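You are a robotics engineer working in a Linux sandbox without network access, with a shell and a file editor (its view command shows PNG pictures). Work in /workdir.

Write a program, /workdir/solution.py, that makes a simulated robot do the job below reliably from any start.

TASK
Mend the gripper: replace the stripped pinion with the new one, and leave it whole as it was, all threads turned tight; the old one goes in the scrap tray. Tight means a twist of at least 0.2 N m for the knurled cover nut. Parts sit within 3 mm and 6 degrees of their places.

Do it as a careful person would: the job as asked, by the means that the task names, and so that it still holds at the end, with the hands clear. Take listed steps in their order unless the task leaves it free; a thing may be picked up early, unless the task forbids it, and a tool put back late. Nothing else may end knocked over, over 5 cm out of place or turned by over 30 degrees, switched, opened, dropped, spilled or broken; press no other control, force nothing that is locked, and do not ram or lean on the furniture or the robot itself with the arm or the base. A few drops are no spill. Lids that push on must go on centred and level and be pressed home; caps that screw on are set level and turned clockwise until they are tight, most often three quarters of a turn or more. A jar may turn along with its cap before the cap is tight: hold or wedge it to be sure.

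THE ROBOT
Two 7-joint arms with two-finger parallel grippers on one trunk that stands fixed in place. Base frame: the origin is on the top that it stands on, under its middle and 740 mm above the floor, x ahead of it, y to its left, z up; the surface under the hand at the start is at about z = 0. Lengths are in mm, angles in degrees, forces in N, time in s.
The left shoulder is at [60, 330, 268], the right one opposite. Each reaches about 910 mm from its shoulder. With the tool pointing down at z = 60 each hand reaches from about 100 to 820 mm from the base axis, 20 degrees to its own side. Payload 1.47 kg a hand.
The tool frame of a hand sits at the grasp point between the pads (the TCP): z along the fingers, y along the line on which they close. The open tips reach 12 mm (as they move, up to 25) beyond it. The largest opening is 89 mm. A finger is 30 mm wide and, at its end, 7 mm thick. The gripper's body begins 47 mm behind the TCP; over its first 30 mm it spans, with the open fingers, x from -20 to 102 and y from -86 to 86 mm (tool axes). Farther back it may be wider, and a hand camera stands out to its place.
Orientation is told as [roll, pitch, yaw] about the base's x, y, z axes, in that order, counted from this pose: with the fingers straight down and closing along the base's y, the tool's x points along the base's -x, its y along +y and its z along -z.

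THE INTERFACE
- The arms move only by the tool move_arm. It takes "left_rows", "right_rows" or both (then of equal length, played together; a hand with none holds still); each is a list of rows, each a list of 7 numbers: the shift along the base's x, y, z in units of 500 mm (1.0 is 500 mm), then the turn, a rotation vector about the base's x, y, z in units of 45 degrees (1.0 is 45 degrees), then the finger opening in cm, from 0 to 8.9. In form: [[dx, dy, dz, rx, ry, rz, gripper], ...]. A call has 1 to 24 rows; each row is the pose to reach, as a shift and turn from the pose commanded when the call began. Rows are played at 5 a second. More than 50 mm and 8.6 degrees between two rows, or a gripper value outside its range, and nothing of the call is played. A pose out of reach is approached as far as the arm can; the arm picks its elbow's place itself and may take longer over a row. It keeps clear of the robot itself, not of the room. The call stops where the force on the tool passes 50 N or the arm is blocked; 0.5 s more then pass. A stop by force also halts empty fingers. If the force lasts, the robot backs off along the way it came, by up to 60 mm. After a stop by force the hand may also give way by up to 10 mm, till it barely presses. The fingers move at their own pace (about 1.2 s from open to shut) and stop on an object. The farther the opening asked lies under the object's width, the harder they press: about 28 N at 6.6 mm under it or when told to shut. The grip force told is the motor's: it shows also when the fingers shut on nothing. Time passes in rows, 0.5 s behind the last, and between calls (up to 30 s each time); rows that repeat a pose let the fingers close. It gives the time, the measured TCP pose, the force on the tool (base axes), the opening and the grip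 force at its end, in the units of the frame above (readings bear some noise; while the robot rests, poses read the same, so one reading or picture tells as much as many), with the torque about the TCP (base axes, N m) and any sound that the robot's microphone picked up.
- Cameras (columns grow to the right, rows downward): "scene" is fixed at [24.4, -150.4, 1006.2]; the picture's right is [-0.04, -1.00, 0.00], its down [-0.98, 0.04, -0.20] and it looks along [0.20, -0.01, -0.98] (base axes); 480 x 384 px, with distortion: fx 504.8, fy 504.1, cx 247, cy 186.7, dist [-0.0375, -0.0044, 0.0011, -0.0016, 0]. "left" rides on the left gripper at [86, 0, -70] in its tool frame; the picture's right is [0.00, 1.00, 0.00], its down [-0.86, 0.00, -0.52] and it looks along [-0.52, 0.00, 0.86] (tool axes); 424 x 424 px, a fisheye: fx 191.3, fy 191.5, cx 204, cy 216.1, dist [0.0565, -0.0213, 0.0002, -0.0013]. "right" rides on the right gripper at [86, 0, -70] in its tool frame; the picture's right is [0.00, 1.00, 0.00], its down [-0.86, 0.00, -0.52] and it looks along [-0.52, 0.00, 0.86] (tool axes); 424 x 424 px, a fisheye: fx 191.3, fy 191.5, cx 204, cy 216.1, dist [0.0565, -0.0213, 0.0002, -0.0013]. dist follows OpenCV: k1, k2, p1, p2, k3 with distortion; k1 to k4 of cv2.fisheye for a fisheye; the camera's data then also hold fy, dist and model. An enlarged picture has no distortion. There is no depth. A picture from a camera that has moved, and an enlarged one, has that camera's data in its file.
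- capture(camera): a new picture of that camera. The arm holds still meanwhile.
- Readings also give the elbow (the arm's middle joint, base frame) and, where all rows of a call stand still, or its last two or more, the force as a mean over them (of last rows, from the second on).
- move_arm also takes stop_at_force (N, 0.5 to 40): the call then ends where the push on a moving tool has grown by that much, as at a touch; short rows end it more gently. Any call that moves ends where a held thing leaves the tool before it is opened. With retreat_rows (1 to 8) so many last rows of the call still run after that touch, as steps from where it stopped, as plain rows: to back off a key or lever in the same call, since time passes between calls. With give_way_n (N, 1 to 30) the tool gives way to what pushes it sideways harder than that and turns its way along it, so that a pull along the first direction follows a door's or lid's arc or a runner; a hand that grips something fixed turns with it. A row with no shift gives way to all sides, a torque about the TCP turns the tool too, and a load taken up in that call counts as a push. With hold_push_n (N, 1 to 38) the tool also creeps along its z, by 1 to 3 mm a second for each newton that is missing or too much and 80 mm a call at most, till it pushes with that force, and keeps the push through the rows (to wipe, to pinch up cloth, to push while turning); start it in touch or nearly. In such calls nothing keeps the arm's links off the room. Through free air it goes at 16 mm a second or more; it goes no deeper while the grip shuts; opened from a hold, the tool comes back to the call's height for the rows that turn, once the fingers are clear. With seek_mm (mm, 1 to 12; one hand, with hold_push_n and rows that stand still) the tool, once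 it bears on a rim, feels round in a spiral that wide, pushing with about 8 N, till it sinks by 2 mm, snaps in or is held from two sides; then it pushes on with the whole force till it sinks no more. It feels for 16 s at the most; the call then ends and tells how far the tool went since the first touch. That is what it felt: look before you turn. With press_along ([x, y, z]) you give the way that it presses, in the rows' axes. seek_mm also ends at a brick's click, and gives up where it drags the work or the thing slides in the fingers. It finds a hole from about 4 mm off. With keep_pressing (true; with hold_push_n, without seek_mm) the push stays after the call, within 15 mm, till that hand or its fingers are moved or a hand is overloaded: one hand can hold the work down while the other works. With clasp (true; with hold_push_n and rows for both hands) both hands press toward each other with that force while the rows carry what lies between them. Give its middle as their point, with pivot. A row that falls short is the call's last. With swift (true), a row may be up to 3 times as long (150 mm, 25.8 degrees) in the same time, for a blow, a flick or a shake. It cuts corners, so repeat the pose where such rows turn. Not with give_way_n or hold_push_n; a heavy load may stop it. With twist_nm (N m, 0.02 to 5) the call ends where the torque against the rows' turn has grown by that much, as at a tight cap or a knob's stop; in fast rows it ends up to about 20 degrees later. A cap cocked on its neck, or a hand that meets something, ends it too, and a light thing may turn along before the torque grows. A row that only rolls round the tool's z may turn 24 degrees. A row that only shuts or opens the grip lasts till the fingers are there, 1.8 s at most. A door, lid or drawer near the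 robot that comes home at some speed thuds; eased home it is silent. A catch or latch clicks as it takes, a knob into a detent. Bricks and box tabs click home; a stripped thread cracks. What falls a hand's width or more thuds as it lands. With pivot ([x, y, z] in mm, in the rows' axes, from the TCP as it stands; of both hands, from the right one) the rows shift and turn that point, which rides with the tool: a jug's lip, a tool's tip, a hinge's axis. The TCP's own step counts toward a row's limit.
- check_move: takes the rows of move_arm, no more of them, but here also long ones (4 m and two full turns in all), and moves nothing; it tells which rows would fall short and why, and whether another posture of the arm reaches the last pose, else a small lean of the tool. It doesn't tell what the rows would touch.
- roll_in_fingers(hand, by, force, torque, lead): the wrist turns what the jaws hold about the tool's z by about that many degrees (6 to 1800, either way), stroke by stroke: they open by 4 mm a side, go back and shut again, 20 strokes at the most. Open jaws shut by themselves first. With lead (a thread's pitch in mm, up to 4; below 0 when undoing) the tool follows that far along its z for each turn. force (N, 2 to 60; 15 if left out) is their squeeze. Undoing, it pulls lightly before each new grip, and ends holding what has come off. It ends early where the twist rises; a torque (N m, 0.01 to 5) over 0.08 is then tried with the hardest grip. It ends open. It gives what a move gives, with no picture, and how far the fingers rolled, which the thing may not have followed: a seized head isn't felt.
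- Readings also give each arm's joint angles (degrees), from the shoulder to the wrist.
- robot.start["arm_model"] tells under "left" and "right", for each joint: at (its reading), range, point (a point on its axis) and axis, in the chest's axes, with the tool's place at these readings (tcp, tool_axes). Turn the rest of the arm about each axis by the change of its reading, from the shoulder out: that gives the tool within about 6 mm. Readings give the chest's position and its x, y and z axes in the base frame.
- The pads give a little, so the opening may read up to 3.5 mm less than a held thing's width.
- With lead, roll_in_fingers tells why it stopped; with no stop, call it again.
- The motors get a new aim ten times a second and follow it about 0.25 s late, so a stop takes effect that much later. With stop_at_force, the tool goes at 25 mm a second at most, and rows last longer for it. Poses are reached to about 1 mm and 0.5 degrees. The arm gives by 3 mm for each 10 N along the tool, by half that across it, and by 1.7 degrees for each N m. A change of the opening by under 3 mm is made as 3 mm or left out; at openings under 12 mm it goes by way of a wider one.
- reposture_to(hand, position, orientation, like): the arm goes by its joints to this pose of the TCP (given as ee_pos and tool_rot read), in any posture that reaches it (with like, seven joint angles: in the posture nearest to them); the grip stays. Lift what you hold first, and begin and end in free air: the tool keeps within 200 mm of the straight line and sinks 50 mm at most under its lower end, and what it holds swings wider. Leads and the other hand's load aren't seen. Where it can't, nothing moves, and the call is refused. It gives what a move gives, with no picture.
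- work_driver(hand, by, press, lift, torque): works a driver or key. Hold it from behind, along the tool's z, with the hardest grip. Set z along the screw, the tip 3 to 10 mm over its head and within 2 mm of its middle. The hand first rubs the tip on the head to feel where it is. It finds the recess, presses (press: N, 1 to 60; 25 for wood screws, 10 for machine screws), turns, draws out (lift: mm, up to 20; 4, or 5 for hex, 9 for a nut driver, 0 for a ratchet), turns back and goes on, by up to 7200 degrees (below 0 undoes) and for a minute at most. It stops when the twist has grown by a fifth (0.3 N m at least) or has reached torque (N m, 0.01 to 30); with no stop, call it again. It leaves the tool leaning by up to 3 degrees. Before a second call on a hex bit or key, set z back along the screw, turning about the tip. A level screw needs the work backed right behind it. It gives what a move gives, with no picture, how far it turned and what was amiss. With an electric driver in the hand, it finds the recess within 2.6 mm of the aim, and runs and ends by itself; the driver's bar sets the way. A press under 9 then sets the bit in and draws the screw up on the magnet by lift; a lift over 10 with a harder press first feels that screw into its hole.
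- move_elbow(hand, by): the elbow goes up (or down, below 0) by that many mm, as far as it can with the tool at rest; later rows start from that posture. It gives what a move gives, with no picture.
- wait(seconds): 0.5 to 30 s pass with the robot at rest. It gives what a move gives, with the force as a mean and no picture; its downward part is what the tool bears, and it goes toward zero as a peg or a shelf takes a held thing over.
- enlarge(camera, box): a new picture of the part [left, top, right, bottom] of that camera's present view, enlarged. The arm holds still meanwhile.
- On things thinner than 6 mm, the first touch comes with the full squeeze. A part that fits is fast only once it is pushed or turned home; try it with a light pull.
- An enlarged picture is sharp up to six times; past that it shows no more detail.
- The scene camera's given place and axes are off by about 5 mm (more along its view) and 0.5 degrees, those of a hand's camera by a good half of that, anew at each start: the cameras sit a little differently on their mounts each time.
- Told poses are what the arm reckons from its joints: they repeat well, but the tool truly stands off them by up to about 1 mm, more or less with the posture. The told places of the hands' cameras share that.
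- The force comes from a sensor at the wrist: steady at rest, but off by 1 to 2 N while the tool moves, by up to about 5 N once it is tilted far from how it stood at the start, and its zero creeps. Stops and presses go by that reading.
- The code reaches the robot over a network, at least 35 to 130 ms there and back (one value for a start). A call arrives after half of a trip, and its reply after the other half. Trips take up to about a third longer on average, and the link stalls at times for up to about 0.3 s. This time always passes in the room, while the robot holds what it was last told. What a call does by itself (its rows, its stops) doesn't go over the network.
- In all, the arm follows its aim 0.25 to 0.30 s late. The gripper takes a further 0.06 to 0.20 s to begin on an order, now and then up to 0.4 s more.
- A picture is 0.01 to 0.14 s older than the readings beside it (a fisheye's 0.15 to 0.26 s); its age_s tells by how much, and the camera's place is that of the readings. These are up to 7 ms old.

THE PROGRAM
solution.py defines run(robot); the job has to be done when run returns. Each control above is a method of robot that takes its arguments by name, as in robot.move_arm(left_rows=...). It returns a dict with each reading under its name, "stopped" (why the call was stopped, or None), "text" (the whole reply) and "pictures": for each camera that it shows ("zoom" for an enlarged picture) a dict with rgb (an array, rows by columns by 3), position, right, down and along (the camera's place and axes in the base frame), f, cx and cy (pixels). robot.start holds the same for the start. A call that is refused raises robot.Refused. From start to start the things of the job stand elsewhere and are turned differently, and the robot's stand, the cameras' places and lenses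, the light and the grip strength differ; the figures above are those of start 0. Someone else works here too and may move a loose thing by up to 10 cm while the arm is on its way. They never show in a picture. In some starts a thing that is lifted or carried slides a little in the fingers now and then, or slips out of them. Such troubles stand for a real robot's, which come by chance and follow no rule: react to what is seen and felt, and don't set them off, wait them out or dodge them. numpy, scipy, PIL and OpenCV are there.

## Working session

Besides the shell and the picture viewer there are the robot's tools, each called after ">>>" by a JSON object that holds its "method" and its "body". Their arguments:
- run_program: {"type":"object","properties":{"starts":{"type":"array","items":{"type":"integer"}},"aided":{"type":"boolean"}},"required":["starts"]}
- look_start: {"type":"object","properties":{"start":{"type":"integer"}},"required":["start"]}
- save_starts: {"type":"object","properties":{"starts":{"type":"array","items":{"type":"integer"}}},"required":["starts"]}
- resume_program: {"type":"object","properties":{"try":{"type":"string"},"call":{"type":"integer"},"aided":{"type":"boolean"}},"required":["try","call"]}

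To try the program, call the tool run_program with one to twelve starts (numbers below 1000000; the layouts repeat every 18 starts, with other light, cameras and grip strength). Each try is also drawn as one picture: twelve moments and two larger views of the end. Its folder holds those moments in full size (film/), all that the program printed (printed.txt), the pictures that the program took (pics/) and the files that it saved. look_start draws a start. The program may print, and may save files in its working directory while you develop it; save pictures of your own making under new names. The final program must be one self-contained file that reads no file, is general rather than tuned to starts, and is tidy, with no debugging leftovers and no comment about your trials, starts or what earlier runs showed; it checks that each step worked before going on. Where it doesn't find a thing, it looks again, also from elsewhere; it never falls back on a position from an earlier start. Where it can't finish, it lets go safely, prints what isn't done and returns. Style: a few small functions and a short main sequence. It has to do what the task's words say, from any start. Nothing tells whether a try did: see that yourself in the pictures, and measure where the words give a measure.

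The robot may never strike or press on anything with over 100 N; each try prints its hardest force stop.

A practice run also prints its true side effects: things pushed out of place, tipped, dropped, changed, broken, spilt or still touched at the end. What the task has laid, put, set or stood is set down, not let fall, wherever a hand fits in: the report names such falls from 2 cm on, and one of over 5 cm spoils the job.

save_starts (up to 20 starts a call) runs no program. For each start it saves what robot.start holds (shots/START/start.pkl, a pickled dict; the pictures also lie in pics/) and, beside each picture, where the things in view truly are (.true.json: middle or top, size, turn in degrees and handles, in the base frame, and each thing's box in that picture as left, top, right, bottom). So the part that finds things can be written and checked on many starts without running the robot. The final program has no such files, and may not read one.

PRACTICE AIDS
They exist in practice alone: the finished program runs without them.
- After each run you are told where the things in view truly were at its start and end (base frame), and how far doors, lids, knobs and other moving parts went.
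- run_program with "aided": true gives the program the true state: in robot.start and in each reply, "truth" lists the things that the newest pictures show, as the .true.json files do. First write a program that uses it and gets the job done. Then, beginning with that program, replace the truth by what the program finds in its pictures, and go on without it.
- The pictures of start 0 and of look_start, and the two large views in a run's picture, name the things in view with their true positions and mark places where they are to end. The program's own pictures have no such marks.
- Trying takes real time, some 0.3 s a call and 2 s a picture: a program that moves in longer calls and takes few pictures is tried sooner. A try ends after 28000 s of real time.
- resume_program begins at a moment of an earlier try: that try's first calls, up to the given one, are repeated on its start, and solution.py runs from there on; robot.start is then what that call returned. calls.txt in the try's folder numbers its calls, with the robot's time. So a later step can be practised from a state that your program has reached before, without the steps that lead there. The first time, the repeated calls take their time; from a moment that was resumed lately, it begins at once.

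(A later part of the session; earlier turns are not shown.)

View /tmp/m.png

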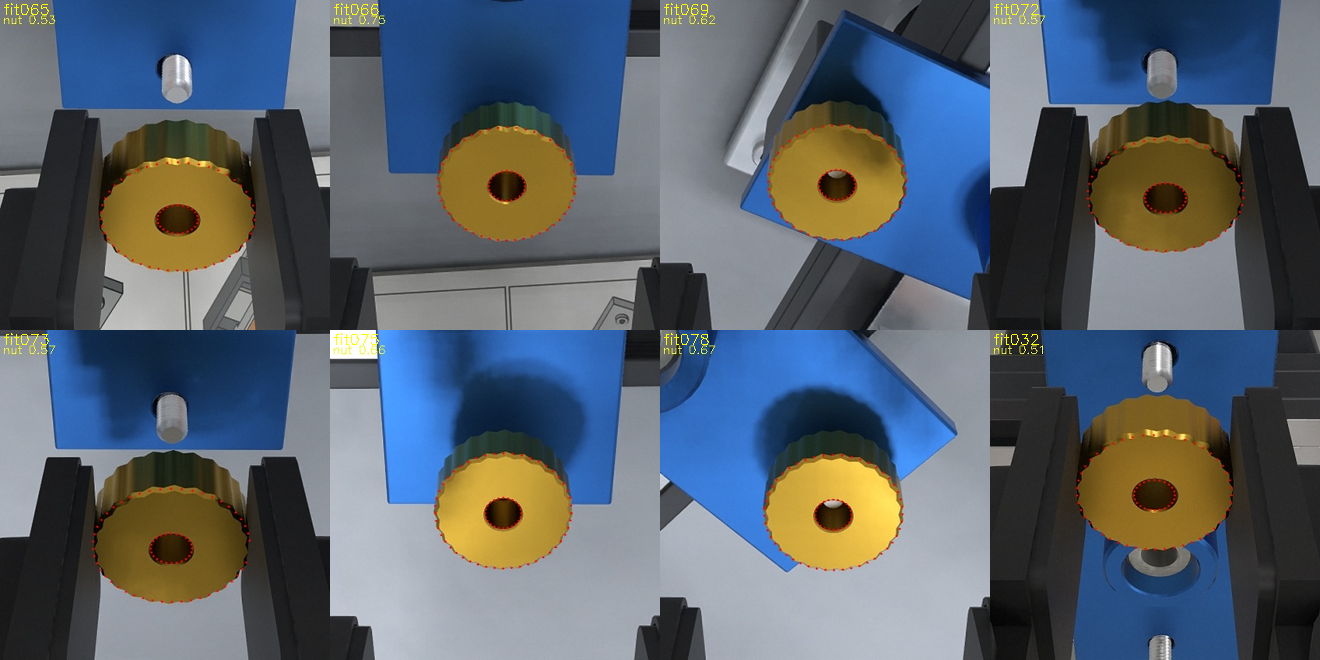

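```bash
cd /workdir/dev; wc -l src/*.py; cat src/a_head.py src/b_see.py
```

```text
  193 src/a_head.py
  219 src/b_see.py
  293 src/c_hand.py
  419 src/d_job.py
   52 src/z_dev.py
 1176 total
"""Mend the rack gripper: nuts off, cover off, change the pinion, cover on, nuts tight.

Lengths are in mm, angles in degrees, forces in N and twists in N m. The gripper that is being
mended is called the gearbox here, to tell it from the robot's own hands. A part's place is the
middle of its top face; its yaw is that of a hand that grips it, the fingers closing along its y.
"""
from dataclasses import dataclass, replace
from itertools import chain, combinations, product

import cv2
import numpy as np
from scipy.ndimage import gaussian_filter1d
from scipy.optimize import least_squares
from scipy.spatial.transform import Rotation

UP = np.array([0.0, 0.0, 1.0])
FLAT = np.array([1.0, 1.0, 0.0])


class Trouble(Exception):
    """A step did not work out."""


class NoWay(Trouble):
    """The hand cannot get there."""


class Slipped(Trouble):
    """The part is no longer in the fingers."""


# ---------------------------------------------------------------- geometry

def wrap(angle, period=360.0):
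    return (angle + period / 2) % period - period / 2


def heading(vector):
    return np.degrees(np.arctan2(vector[1], vector[0]))


def turned(yaw):
    return Rotation.from_euler('z', yaw, degrees=True)


def span(a, b):
    """Distance between two places, seen from above."""
    return np.linalg.norm((np.asarray(a, float) - b)[..., :2], axis=-1)


def at_height(place, z):
    return place * FLAT + z * UP


def grid(centre, half, cell):
    """A level square of points round the centre."""
    line = np.arange(-round(half / cell), round(half / cell) + 1) * cell
    x, y = np.meshgrid(line, line, indexing='ij')
    return centre + np.stack([x, y, 0 * x], axis=-1)


@dataclass
class Pose:
    place: np.ndarray
    turn: Rotation

    @property
    def yaw(self):
        return heading(self.turn.apply([1, 0, 0]))

    @property
    def tilt(self):
        return np.degrees(np.arccos(min(1.0, self.turn.apply(UP)[2])))

    def inverse(self):
        return Pose(-self.turn.inv().apply(self.place), self.turn.inv())

    def __call__(self, points):
        return np.asarray(points, float) @ self.turn.as_matrix().T + self.place

    def __mul__(self, other):
        return Pose(self(other.place), self.turn * other.turn)


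def level(place, yaw=0.0):
    return Pose(np.array(place, float), turned(yaw))


@dataclass
class Box:
    pose: Pose
    half: tuple

    def distance(self, points):
        return np.linalg.norm(np.maximum(abs(self.pose.inverse()(points)) - self.half, 0), axis=-1)

    def points(self):
        """A lattice that fills the box, finer in a small one."""
        cell = 7 if max(self.half) < 30 else 16
        return self.pose(list(product(*(np.linspace(-h, h, 2 + int(2 * h / cell)) for h in self.half))))


def boxes_at(pose, solids):
    return [Box(pose * level(middle), half) for middle, half in solids]


# ---------------------------------------------------------------- the parts

def ring(radius, z=0.0, y=0.0, count=32):
    """Edge points of a circle. Like every outline: rows of a point and the direction across the edge."""
    out = turned(np.arange(count) * 360 / count).apply([1, 0, 0])
    return np.stack([out * radius + [0, y, z], out], axis=1)


def edge(start, end, count):
    points = np.linspace(start, end, 2 * count + 1)[1::2]
    across = np.cross(np.subtract(end, start), UP) / span(end, start)
    return np.stack([points, np.tile(across, (count, 1))], axis=1)


def repeated(outline, count):
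    return np.concatenate([outline @ turned(k * 360 / count).as_matrix().T for k in range(count)])


@dataclass(eq=False)
class Kind:
    name: str
    tint: tuple          # lowest and highest log(red / green) and log(green / blue), the table's being zero
    outline: np.ndarray
    shaded: np.ndarray   # its outline in the shade of the fingers
    solids: list         # middles and half sizes of the boxes that hold it: first its foot, last where it is gripped
    grip: float          # height of the TCP over its top
    period: float        # it looks the same after this turn
    entry: float         # how far it slides onto its shaft or studs

    @property
    def half(self):
        return self.solids[0][1]

    @property
    def height(self):
        return self.half[2] - self.solids[0][0][2]

    @property
    def width(self):
        return 2 * self.solids[-1][1][1]


@dataclass(eq=False)
class Part:
    kind: Kind
    seat: Pose           # where it rests on the gearbox
    pose: Pose           # where it was last seen; None if it has not been


STUD_OFFSET = 47         # the two studs, from the gearbox's middle along its y
COVER_TOP = 101          # top of the cover's boss and of the tight nuts; the gearbox's pose is counted here
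PINION_TOP = 96
THREAD_TURNS = 6
THREAD_PITCH = 1.0
TIGHT = 0.22             # the twist that a nut has to withstand
TOO_TIGHT = 0.4
GEARBOX_SOLIDS = [((0, 0, -60.5), (92, 33, 40.5)), ((0, 0, -60.5), (22, 58, 40.5)), ((0, 0, -97), (52, 62, 4)),
                  ((61, 0, 9.5), (11, 15, 29.5)), ((-61, 0, 9.5), (11, 15, 29.5))]

NUT_EDGES = np.concatenate([ring(3.3, count=24), ring(12.5, count=48)])
COVER_EDGES = np.concatenate([
    ring(8.6), ring(12.3),
    repeated(np.concatenate([ring(3.6, -15, STUD_OFFSET, 12), edge((24, -58, -15), (24, 58, -15), 16),
                             edge((-24, 58, -15), (24, 58, -15), 8)]), 2)])
TEETH = repeated(np.concatenate([edge((15.5, 1.55, -16), (18, 0.6, -16), 2), edge((15.5, -1.55, -16), (18, -0.6, -16), 2),
                                 edge((13.4, 2.2, -16), (13.2, 3.1, -16), 1)]), 16)

NUT = Kind('nut', ((0.03, 0.35), (0.42, 2.0)), NUT_EDGES, NUT_EDGES, [((0, 0, -7.5), (13, 13, 7.5))], 14.5, 1, 3)
COVER = Kind('cover', ((-2.0, -1.5), (-0.3, -0.2)), COVER_EDGES, COVER_EDGES,
             [((0, 0, -17.5), (24, 58, 2.5)), ((0, 0, -7.5), (13, 13, 7.5))], 12, 180, 15)
NEW_PINION = Kind('new pinion', ((-0.02, 0.022), (0.07, 0.12)),
                  np.concatenate([ring(4.2, -0.2), ring(8.05, -0.8), TEETH]), np.concatenate([ring(4.65), ring(7.25), TEETH]),
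                  [((0, 0, -21), (18, 18, 5)), ((0, 0, -8), (8, 8, 8))], 11.5, 22.5, 19)
OLD_PINION = replace(NEW_PINION, name='stripped pinion', tint=((0.08, 0.2), (0.35, 0.6)))
CLOSED = replace(COVER, name='closed gearbox', outline=np.concatenate([
    COVER_EDGES[abs(COVER_EDGES[:, 0, 1]) < 32], repeated(NUT_EDGES + [[0, STUD_OFFSET, 0], [0, 0, 0]], 2)]))
GOOD_FIT = 0.38

TRAY_TINT = ((0.35, -0.15), (2.0, 0.25))
TRAY_HALF = (50, 65, 14)
TRAY_FLOOR = 4
PAPER_TINT = ((-0.02, 0.04), (0.1, 0.16))
LEAFLET_HALF = (30, 210, 149)    # with the prop behind its sheet
LEAFLET_LEAN = 27
LEAFLET_DEPTH = 90               # how far its prop reaches back from its middle


# ---------------------------------------------------------------- pictures

def camera_axes(pic):
    return np.column_stack([pic['right'], pic['down'], pic['along']])


def remounted(pic, mount):
    """The picture with its camera shifted and turned by the six numbers of mount, in its own axes."""
    axes = camera_axes(pic)
    right, down, along = (axes @ Rotation.from_rotvec(mount[3:], degrees=True).as_matrix()).T
    return dict(pic, position=pic['position'] + axes @ mount[:3], right=right, down=down, along=along)


def project(pic, points):
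    """Column and row at which the picture shows points of the base frame."""
    x, y, z = np.moveaxis((points - pic['position']) @ camera_axes(pic), -1, 0)
    k = pic.get('dist')
    if pic.get('model') == 'fisheye':
        radius = np.hypot(x, y) + 1e-9
        angle = np.arctan2(radius, z)
        scale = angle * np.polyval([*k[::-1], 1], angle ** 2) / radius
        x, y = x * scale, y * scale
    else:
        x, y = x / np.maximum(z, 1), y / np.maximum(z, 1)
        if k is not None:
            r2 = np.minimum(x * x + y * y, 1)
            scale = np.polyval([k[4], k[1], k[0], 1], r2)
            x, y = (x * scale + 2 * k[2] * x * y + k[3] * (r2 + 2 * x * x),
                    y * scale + 2 * k[3] * x * y + k[2] * (r2 + 2 * y * y))
    return np.stack([pic['cx'] + pic['f'] * x, pic['cy'] + pic.get('fy', pic['f']) * y], axis=-1)


def sample(image, pixels):
    """The image's values at a two-dimensional array of pixels; NaN outside it."""
    return cv2.remap(image, pixels.astype(np.float32), None, cv2.INTER_LINEAR, borderValue=(np.nan,) * 4)


def log_colour(pic, blur):
    return np.log(cv2.GaussianBlur(pic['rgb'].astype(np.float32), (0, 0), blur) + 10)


def pixels_per_mm(pic, place):
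    return pic['f'] / np.linalg.norm(place - pic['position'])


class TopView:
    """A picture laid on a level plane, its colours counted from the table's."""

    def __init__(self, pic, centre, half=500, cell=2.0):
        self.points, self.cell = grid(centre, half, cell), cell
        colour = sample(log_colour(pic, 0.7), project(pic, self.points))
        sight = self.points - pic['position']
        colour[sight @ pic['along'] < 0.45 * np.linalg.norm(sight, axis=-1)] = np.nan
        self.tint = colour[..., :2] - colour[..., 1:]
        self.light = colour.mean(axis=-1)
        seen = ~np.isnan(self.light)
        if seen.any():
            warmth = self.tint.sum(axis=-1)
            counts, edges = np.histogram(warmth[seen], 160, (-0.4, 0.4))
            table = abs(warmth - edges[gaussian_filter1d(counts, 2).argmax()]) < 0.02
            self.tint -= np.median(self.tint[table], axis=0)
            self.light -= np.median(self.light[table])

    def mask(self, tint):
        return ((self.tint > tint[0]) & (self.tint < tint[1])).all(axis=-1)

    def hulls(self, tint, thinnest=8):
        """The convex outlines of the patches of that tint, the largest first."""
        size = round(thinnest / self.cell) | 1
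        brush = cv2.getStructuringElement(cv2.MORPH_ELLIPSE, (size, size))
        mask = cv2.morphologyEx(self.mask(tint).astype(np.uint8), cv2.MORPH_OPEN, brush)
        contours = cv2.findContours(mask, cv2.RETR_EXTERNAL, cv2.CHAIN_APPROX_SIMPLE)[0]
        hulls = [cv2.convexHull(contour)[:, 0] for contour in sorted(contours, key=cv2.contourArea, reverse=True)]
        return [self.points[hull[:, 1], hull[:, 0], :2].astype(np.float32) for hull in hulls]

    def patches(self, tint, half, least, most):
        """Poses, with y along the long side, of the patches of that tint whose size is within these factors."""
        found = []
        for hull in self.hulls(tint):
            middle, sides, angle = cv2.minAreaRect(hull)
            factors = np.sort(sides) / 2 / half[:2]
            if least < factors.min() and factors.max() < most:
                found.append(level([*middle, self.points[0, 0, 2]], angle + 90 * (sides[0] > sides[1])))
        return found


def spot_gearbox(pic, centre):
    """Rough pose of the closed gearbox: two nuts at their distance with the cover between them."""
    view = TopView(pic, at_height(centre, COVER_TOP))
    covered = view.points[view.mask(COVER.tint)]
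    nuts = [pose.place for pose in view.patches(NUT.tint, NUT.half, 0.5, 1.6)]
    for a, b in combinations(nuts, 2):
        middle = (a + b) / 2
        if abs(span(a, b) - 2 * STUD_OFFSET) < 10 and (span(covered, middle) < 25).sum() * view.cell ** 2 > 700:
            return level(middle, heading(b - a) + 90)
    return None


def spot_tray(pic, centre):
    view = TopView(pic, at_height(centre, 2 * TRAY_HALF[2] - 4))
    for pose in view.patches(TRAY_TINT, TRAY_HALF, 0.85, 1.25):
        return Box(level(at_height(pose.place, TRAY_HALF[2]), pose.yaw), TRAY_HALF)
    return None


def spot_leaflet(pic, centre):
    """The standing leaflet, from the edge of its sheet that rests on the table."""
    for hull in TopView(pic, at_height(centre, 0), half=600).hulls(PAPER_TINT)[:1]:
        corners = np.pad(cv2.approxPolyDP(hull, 15, True)[:, 0], ((0, 0), (0, 1)))
        sides = [(a, b) for a, b in zip(corners, np.roll(corners, -1, axis=0))
                 if abs(span(a, b) - 2 * LEAFLET_HALF[1]) < 50]
        for a, b in sorted(sides, key=lambda side: span((side[0] + side[1]) / 2, pic['position']))[:1]:
            back = np.cross(b - a, UP)
            foot = level((a + b) / 2, heading(back * np.sign(back @ (corners.mean(axis=0) - a))))
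            lean = Pose(np.zeros(3), Rotation.from_euler('y', LEAFLET_LEAN, degrees=True))
            return Box(foot * lean * level([LEAFLET_HALF[0], 0, LEAFLET_HALF[2]]), LEAFLET_HALF)
    return None


def image_normals(pic, outline, pose):
    """Unit vectors across the outline's edges as they lie in the picture."""
    points, across = outline[:, 0], outline[:, 1]
    along = project(pic, pose(points + 0.1 * np.cross(across, UP))) - project(pic, pose(points))
    return along[:, ::-1] * [1, -1] / np.linalg.norm(along, axis=1, keepdims=True)


def best_match(pic, outline, poses, shifts, blur):
    """Of all poses and shifts, the one at which the outline lies best on edges, and how well (up to 1)."""
    pixels = max(0.8, blur * pixels_per_mm(pic, poses[0].place))
    down, right = np.gradient(log_colour(pic, pixels) * pixels, axis=(0, 1))
    best = (-1.0, poses[0])
    for pose in poses:
        at = project(pic, pose(outline[:, 0]) + shifts[:, None])
        gx, gy = sample(right, at), sample(down, at)
        nx, ny = image_normals(pic, outline, pose).T[..., None]
        across, along = np.linalg.norm(gx * nx + gy * ny, axis=-1), np.linalg.norm(gy * nx - gx * ny, axis=-1)
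        scores = np.nan_to_num((across - along) / (across + along + 0.03)).mean(axis=1)
        if scores.max() > best[0]:
            best = (scores.max(), Pose(pose.place + shifts[scores.argmax()], pose.turn))
    return best[1], best[0]


def edge_pixels(pic, outline, pose, band):
    """For each point of the outline, the pixel of the sharpest edge within the band and its weight."""
    offsets = np.linspace(-band - 0.3, band + 0.3, 41)
    at = project(pic, pose(outline[:, None, 0] + outline[:, None, 1] * offsets[:, None]))
    profiles = gaussian_filter1d(sample(log_colour(pic, 1.0), at), 1.5, axis=1, order=1)
    contrast = np.nan_to_num(np.linalg.norm(profiles, axis=-1)) / (offsets[1] - offsets[0])
    peak = (contrast * (abs(offsets) <= band)).argmax(axis=1)
    rows = np.arange(len(outline))
    strength = contrast[rows, peak]
    crest = (strength >= contrast[rows, peak - 1]) & (strength >= contrast[rows, peak + 1])
    return at[rows, peak], crest * strength / (strength + 0.1)


def misses(pic, outline, pose, edges):
    """How far, in mm, each point of the outline lies from its edge in the picture."""
    pixels, weights = edges
    error = (project(pic, pose(outline[:, 0])) - pixels) * image_normals(pic, outline, pose)
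    return error.sum(axis=1) * weights / pixels_per_mm(pic, pose.place)


def fit_outline(pic, outline, pose, doubt):
    """The pose near the given one that fits the edges; doubt is how far its x, y, z and yaw may be off."""
    def moved(change):
        return Pose(pose.place + change[:3], turned(change[3]) * pose.turn)

    def residuals(change, edges):
        return np.append(np.arcsinh(misses(pic, outline, moved(change), edges) / 0.08), change / doubt)

    change = np.zeros(4)
    for band in (1.2, 0.7, 0.45):
        change = least_squares(residuals, change, args=(edge_pixels(pic, outline, moved(change), band),)).x
    return moved(change)


def in_sight(pic, points, boxes):
    """Which of the points no box hides from the camera."""
    probes = points + (pic['position'] - points) * np.linspace(0.02, 0.9, 60)[:, None, None]
    return np.all([box.distance(probes).min(axis=0) > 0 for box in boxes], axis=0)


def measure(pic, kind, guess, reach, depth=0.0, swing=0.0, hiders=()):
    """A part's pose and how well it fits, sought within reach (level), depth (in height) and swing (in yaw)."""
    core = Box(guess * level(kind.solids[-1][0]), 0.9 * np.array(kind.solids[-1][1]))
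    outline = kind.outline[in_sight(pic, guess(kind.outline[:, 0]), [core, *hiders])]
    sight = guess.place - pic['position']
    step = max(0.6, reach / 12)
    heights = np.linspace(-depth, depth, 1 + 2 * int(np.ceil(depth / 2)))
    shifts = (grid(np.zeros(3), reach, step).reshape(-1, 1, 3) + heights[:, None] * sight / sight[2]).reshape(-1, 3)
    yaws = np.linspace(-swing, swing, 1 + 2 * int(np.ceil(swing * kind.half[1] / 50)))
    pose, _ = best_match(pic, outline, [guess * level(np.zeros(3), yaw) for yaw in yaws], shifts, step / 2)
    pose = fit_outline(pic, outline, pose, np.array([3, 3, 3 if depth else 0.001, 3 if swing else 0.001]))
    pose, score = best_match(pic, outline, [pose], np.zeros((1, 3)), 0.25)
    dev_fit(pic, kind, guess, pose, score, outline, dict(reach=reach, depth=depth, swing=swing, hiders=hiders))  #DEV
    return pose, score


def calibrate(pics, rough):
    """The hand camera's true mounting and the gearbox's pose, from views of it at several yaws."""
    fits = [measure(pic, CLOSED, rough, reach=10, depth=6, swing=2) for pic in pics]
    views = [(pic, edge_pixels(pic, CLOSED.outline, pose, 0.5))
             for pic, (pose, score) in zip(pics, fits) if score > GOOD_FIT]
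    if len(views) < 3:
        raise Trouble('the gearbox does not show clearly from close by')

    def gearbox(numbers):
        return level(rough.place + [*numbers[6:8], 0], rough.yaw + numbers[8])

    def residuals(numbers, scale):
        errors = [misses(remounted(pic, numbers[:6]), CLOSED.outline, gearbox(numbers), edges) for pic, edges in views]
        return np.append(np.arcsinh(np.concatenate(errors) / scale), numbers[:6] / [2, 2, 2, 0.2, 0.2, 0.2])

    numbers = np.zeros(9)
    for scale in (2.0, 0.25):
        numbers = least_squares(residuals, numbers, args=(scale,)).x
    return numbers[:6], gearbox(numbers)
```

```bash
cd /workdir/dev; cat src/c_hand.py
```

```text
# ---------------------------------------------------------------- the robot

WRIST = 155              # the wrist turns this far to either side
REACH = (175, 690)       # from the shoulder, with the fingers down
STRETCH = 380            # nearer than this to the shoulder, the elbow swings out backward
CRUISE = 200             # the hand and what it holds pass over the gearbox at this height
HIGH = 330               # and over everything at this one
TRIES = 5
STROKES = 16             # of the wrist on one nut, at the most


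class Hand:
    """One arm, its fingers pointing down. A stop is its x, y, z and yaw, the yaw counted as the wrist winds."""

    def __init__(self, robot, side):
        self.robot, self.side, self.sign = robot, side, 1 if side == 'left' else -1
        self.shoulder = FLAT * np.add(robot.start['arm_model'][side]['point'][0], robot.start['chest position'])
        self.mount = np.zeros(6)     # correction of its camera's place
        self.slack = 13              # room left beside a part that it reaches for
        self.load = None             # the part in the fingers
        self.hold = None             # that part's pose in the hand
        self.read(robot.start)
        self.opening = min(self.width, 89)
        self.first_pose = self.pose

    def read(self, reply):
        angles = reply[self.side + '_tool_rot']
        self.pose = Pose(np.array(reply[self.side + '_ee_pos']), Rotation.from_euler('xyz', angles, degrees=True))
        self.joints = reply[self.side + '_joint angles']
        self.stop = self.stop_at(self.pose, self.sign * self.joints[6])
        self.width = reply[self.side + '_width']
        self.twist = reply[self.side + '_wrist_torque'][2]
        if self.load and self.width < self.load.kind.width - 5:
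            part, self.load = self.load, None
            below = level(at_height(self.pose.place, part.kind.height), (self.pose * self.hold).yaw)
            part.pose = part.seat if span(self.pose.place, part.seat.place) < 15 else below
            dev_log('SLIPPED', part.kind.name, self.stop)  #DEV
            raise Slipped(f'the {part.kind.name} slipped out of the fingers')
        return reply

    def easy_yaw(self, place):
        """The yaw at which the wrist is in the middle of its range."""
        return heading(place[:3] - self.shoulder) + 180

    def winding(self, stop):
        return stop[3] - self.easy_yaw(stop)

    def stop_at(self, pose, winding=0.0):
        near = self.easy_yaw(pose.place) + winding
        return np.append(pose.place, near + wrap(pose.yaw - near))

    def reaches(self, places, margin=0):
        distance = span(places, self.shoulder)
        return (distance > REACH[0] + margin) & (distance < REACH[1] - margin)

    def solids(self):
        """Fingers, their links, the camera, its counterpart and the gripper's body."""
        pad = (self.width if self.load else self.opening) / 2
        return [((0, pad + 6.5, 0), (15, 6.5, 25)), ((0, -pad - 6.5, 0), (15, 6.5, 25)),
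                ((0, 0, 51), (20, pad + 42, 26)), ((-62, 0, 80), (45, 30, 33)), ((45, 0, 125), (20, 25, 30)),
                ((0, 0, 170), (40, 66, 93))]

    def body_points(self, with_load):
        boxes = boxes_at(level(np.zeros(3)), self.solids())
        if self.load and with_load:
            boxes += boxes_at(self.hold, self.load.kind.solids)
        return np.concatenate([box.points() for box in boxes])

    def rows(self, path):
        """The rows for a path. One with little turn also sets the hand upright again."""
        changes = np.asarray(path) - self.stop
        lean = (turned(self.stop[3]) * self.pose.turn.inv()).as_rotvec(degrees=True) * (abs(changes[:, 3]).max() < 20)
        rows = [[*change[:3] / 500, *(lean + change[3] * UP) / 45, self.opening / 10] for change in changes]
        return {self.side + '_rows': np.array(rows).tolist()}

    def can_follow(self, path):
        return 'every row is in reach' in self.robot.check_move(**self.rows(path))['text']

    def play(self, path, **guards):
        """Plays one call; true if one of the guards ended it."""
        reply = self.read(self.robot.move_arm(**self.rows(path), **guards))
        if reply['stopped']:
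            self.rest()
        if 'out of reach' in reply['text'] or (reply['stopped'] and not guards):
            raise Trouble(f"the {self.side} arm was held up: {reply['stopped'] or 'out of reach'}")
        return bool(reply['stopped'])

    def follow(self, *stops, step=45.0, **guards):
        path = spaced([self.stop, *stops], step, 7.5)
        return any(self.play(path[k:k + 24], **guards) for k in range(0, len(path), 24))

    def rise(self, height, **options):
        return self.follow(raised(self.stop, height), **options)

    def roll(self, angle, pace=23.5, **guards):
        """Turns on the spot, counter-clockwise from above, by pace degrees a row."""
        return self.play(spaced([self.stop, self.stop + [0, 0, 0, angle]], 1, pace), **guards)

    def roll_room(self, direction):
        """How far the hand can turn on the spot in that direction."""
        most = WRIST - direction * self.winding(self.stop)
        for angle in np.arange(min(most, 2 * WRIST), 0, -15):
            if self.can_follow(spaced([self.stop, self.stop + [0, 0, 0, direction * (angle + 4)]], 1, 23.5)):
                return angle
        return 0.0

    def reposture(self, stop, like):
        self.read(self.robot.reposture_to(hand=self.side, position=stop[:3].tolist(), orientation=[0, 0, wrap(stop[3])],
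                                          like=[float(angle) for angle in like]))

    def straighten(self):
        """Turns the shoulder back in line with the hand, which keeps its place."""
        aside = heading(self.stop[:3] - self.shoulder)
        self.reposture(self.stop, [-self.sign * aside, self.joints[1], 0, self.joints[3], 0, self.joints[5],
                                   self.sign * self.winding(self.stop)])

    def fingers(self, opening):
        if abs(opening - self.opening) > 1:
            self.opening = opening
            self.read(self.robot.move_arm(**{self.side + '_rows': [[0, 0, 0, 0, 0, 0, opening / 10]]}))

    def open_for(self, kind):
        self.fingers(kind.width + 2 * self.slack)

    def shut_on(self, kind):
        """Shuts the fingers as hard as they go; true if they stop at the part's width."""
        self.fingers(0)
        return abs(self.width - kind.width) < 3

    def release(self):
        part, self.load = self.load, None
        pose = self.pose * self.hold
        part.pose = level(pose.place, pose.yaw)
        self.open_for(part.kind)
        return part

    def rest(self):
        self.read(self.robot.wait(seconds=0.5))

    def look(self, place=None, radius=0):
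        """A picture of the whole view or, enlarged, of the surroundings of a place."""
        self.rest()
        if place is None:
            return remounted(self.robot.capture(camera=self.side)['pictures'][self.side], self.mount)
        lens, place = self.robot.start['pictures'][self.side], (self.first_pose * self.pose.inverse())(place)
        half = np.clip(radius * pixels_per_mm(lens, place), 36, 115)
        middle = np.clip(project(lens, place), half, len(lens['rgb']) - 1 - half)
        box = [int(value) for value in (*middle - half, *middle + half)]
        return remounted(self.robot.enlarge(camera=self.side, box=box)['pictures']['zoom'], self.mount)


def raised(stop, height):
    return stop + [0, 0, height, 0]


def with_height(stop, z):
    return raised(stop, z - stop[2])


def spaced(stops, step, turn):
    """The path through the stops, the first left out, in steps no longer than step and turn."""
    path = []
    for a, b in zip(stops, stops[1:]):
        count = max(np.linalg.norm(b[:3] - a[:3]) / step, abs(b[3] - a[3]) / turn)
        path.extend(np.linspace(a, b, 1 + int(np.ceil(count - 1e-6)))[1:])
    return path or [stops[-1]]


class Bench:
    """What is known of the things on the table."""

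    def __init__(self, robot):
        self.robot = robot
        self.hands = [Hand(robot, 'left'), Hand(robot, 'right')]
        self.worker, self.helper = self.hands
        self.posts = [Box(level(place), (60, 60, 400)) for place in [np.zeros(3)] + [h.shoulder for h in self.hands]]
        self.gearbox = self.tray = self.leaflet = None
        self.parts = []

    def list_parts(self):
        tight = [self.gearbox * level([0, y, 0]) for y in (STUD_OFFSET, -STUD_OFFSET)]
        shaft = self.gearbox * level((PINION_TOP - COVER_TOP) * UP)
        self.nuts = [Part(NUT, pose * level(THREAD_TURNS * THREAD_PITCH * UP), pose) for pose in tight]
        self.cover = Part(COVER, self.gearbox, self.gearbox)
        self.old, self.new = Part(OLD_PINION, shaft, shaft), Part(NEW_PINION, shaft, None)
        self.parts = [*self.nuts, self.cover, self.old, self.new]

    def backdrop(self):
        """All that lies behind the leaflet, where a wall may be."""
        depth = self.gearbox.inverse()(self.leaflet.pose.place)[1]
        return Box(self.gearbox * level([0, depth + np.sign(depth) * (LEAFLET_DEPTH + 500), 0]), (2000, 500, 2000))

    def obstacles(self, but=None):
        boxes = [self.tray] if self.tray and self.tray is not but else []
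        if self.leaflet:
            boxes += [self.leaflet, self.backdrop()]
        if self.gearbox:
            boxes += boxes_at(self.gearbox, GEARBOX_SOLIDS)
        for part in self.parts:
            if part.pose and part is not but and all(hand.load is not part for hand in self.hands):
                boxes += boxes_at(part.pose, part.kind.solids)
        return boxes

    def in_tray(self, place, margin=0):
        return bool(self.tray) and (abs(self.tray.pose.inverse()(place)[:2]) < np.array(TRAY_HALF[:2]) - margin).all()

    def gaps(self, hand, path, but=None, with_load=True):
        """For each obstacle, how near the hand and its load come to it on that path."""
        body = hand.body_points(with_load)
        points = np.concatenate([level(stop[:3], stop[3])(body) for stop in path])
        return np.array([box.distance(points).min() for box in self.obstacles(but)] + [np.inf])

    def room(self, places):
        """How far places on the table are from everything."""
        return np.min([box.distance(at_height(places, 10)) for box in self.obstacles() + self.posts], axis=0)

    def sightings(self, pic, part, least=0.4):
        """Where on the table the picture shows something like the part, or that share of it, the likeliest first."""
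        kind = part.kind
        view = TopView(pic, at_height(self.gearbox.place, kind.half[2]))
        hiders = [box for box in self.obstacles(but=part) + self.posts if box is not self.tray]
        found = [level(at_height(pose.place, kind.height + TRAY_FLOOR * self.in_tray(pose.place)), pose.yaw)
                 for pose in view.patches(kind.tint, kind.half, least, 1.8)
                 if in_sight(pic, pose.place[None], hiders)[0] and any(hand.reaches(pose.place) for hand in self.hands)]
        return sorted(found, key=lambda pose: span(pose.place, (part.pose or self.gearbox).place))

    def notice(self, pic):
        """Follows the tray and the loose parts if the picture shows that they have been moved."""
        self.tray = spot_tray(pic, self.gearbox.place) or self.tray
        for part in self.parts:
            if part.pose is None or (part.pose.place[2] < 50 and all(hand.load is not part for hand in self.hands)):
                for pose in self.sightings(pic, part, 0.85 if part.pose else 0.4)[:1]:
                    if part.pose is None or 20 < span(pose.place, part.pose.place) < 130:
                        dev_log('NOTICED', part.kind.name, part.pose and part.pose.place, pose.place)  #DEV
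                        part.pose = pose


def routes(hand, goal, lowest):
    """Ways to a stop: up, round the shoulder and down, low ones first, the hand turning on the way, before or after."""
    share = np.linspace(0, 1, 9)
    start, end = hand.stop[:3] - hand.shoulder, goal[:3] - hand.shoulder
    bearings = heading(start) + share * wrap(heading(end) - heading(start))
    radii = np.interp(share, [0, 1], [span(start, 0), span(end, 0)])
    places = hand.shoulder + turned(bearings).apply([1, 0, 0]) * radii[:, None]
    for height in sorted({max(height, goal[2], lowest) for height in (0, CRUISE, HIGH)}):
        for done in (share, np.ones(9), np.zeros(9)):
            windings = hand.winding(hand.stop) + done * (hand.winding(goal) - hand.winding(hand.stop))
            arc = [[x, y, height, bearing + 180 + winding] for (x, y, _), bearing, winding in zip(places, bearings, windings)]
            yield [with_height(hand.stop, height), *np.array(arc), with_height(goal, height)]


def travel(bench, hand, goals, hover=0.0, but=None):
    """Brings the hand to hover over the first of the goals that it can get down to, and returns that goal."""
    lowest = 0 if bench.leaflet else HIGH
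    for goal in goals:
        if bench.gaps(hand, spaced([raised(goal, 60), goal], 15, 1), but).min() < 0.5:
            continue
        for route in routes(hand, raised(goal, hover), lowest):
            clear = bench.gaps(hand, spaced(route, 30, 15)) > np.clip(bench.gaps(hand, route[:1]) - 2, 0.5, 8)
            if clear.all() and hand.can_follow([*route, goal]):
                hand.follow(*route, raised(goal, hover))
                return goal
    raise NoWay(f'the {hand.side} hand finds no way there')


def ranked(bench, hand, poses, but=None):
    """The stops for these poses of the hand: those with much room and little turning first."""
    def merit(stop):
        room = np.minimum(bench.gaps(hand, [stop, raised(stop, 30)], but), 20).sum()
        return room - 0.5 * span(stop[:3], poses[0].place) - 0.01 * abs(stop[3] - hand.stop[3]) - 0.015 * abs(hand.winding(stop))

    stops = [hand.stop_at(pose) for pose in poses]
    return sorted((stop for stop in stops if abs(hand.winding(stop)) < WRIST), key=merit, reverse=True)


def any_yaw(place, step=15, first=0):
    return [level(place, first + yaw) for yaw in np.arange(0, 360, step)]


def withdraw(bench, hand):
    """Takes the hand up and away from the gearbox, to its own side."""
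    bearing = heading(bench.gearbox.place - hand.shoulder)
    places = [hand.shoulder + turned(bearing + hand.sign * aside).apply([STRETCH, 0, HIGH + 70]) for aside in (25, 10)]
    travel(bench, hand, chain.from_iterable(ranked(bench, hand, any_yaw(place, 45)) for place in places))


def park(bench, hand):
    """Puts an arm out to its side, with its shoulder turned away from the work."""
    y = hand.sign * max(430.0, hand.sign * bench.gearbox.place[1] + 300)
    hand.read(bench.robot.reposture_to(hand=hand.side, position=[340, y, 500], orientation=[0, 0, -90 * hand.sign],
                                       like=[70, -42, -62, 97, -38, 115, 100]))
```

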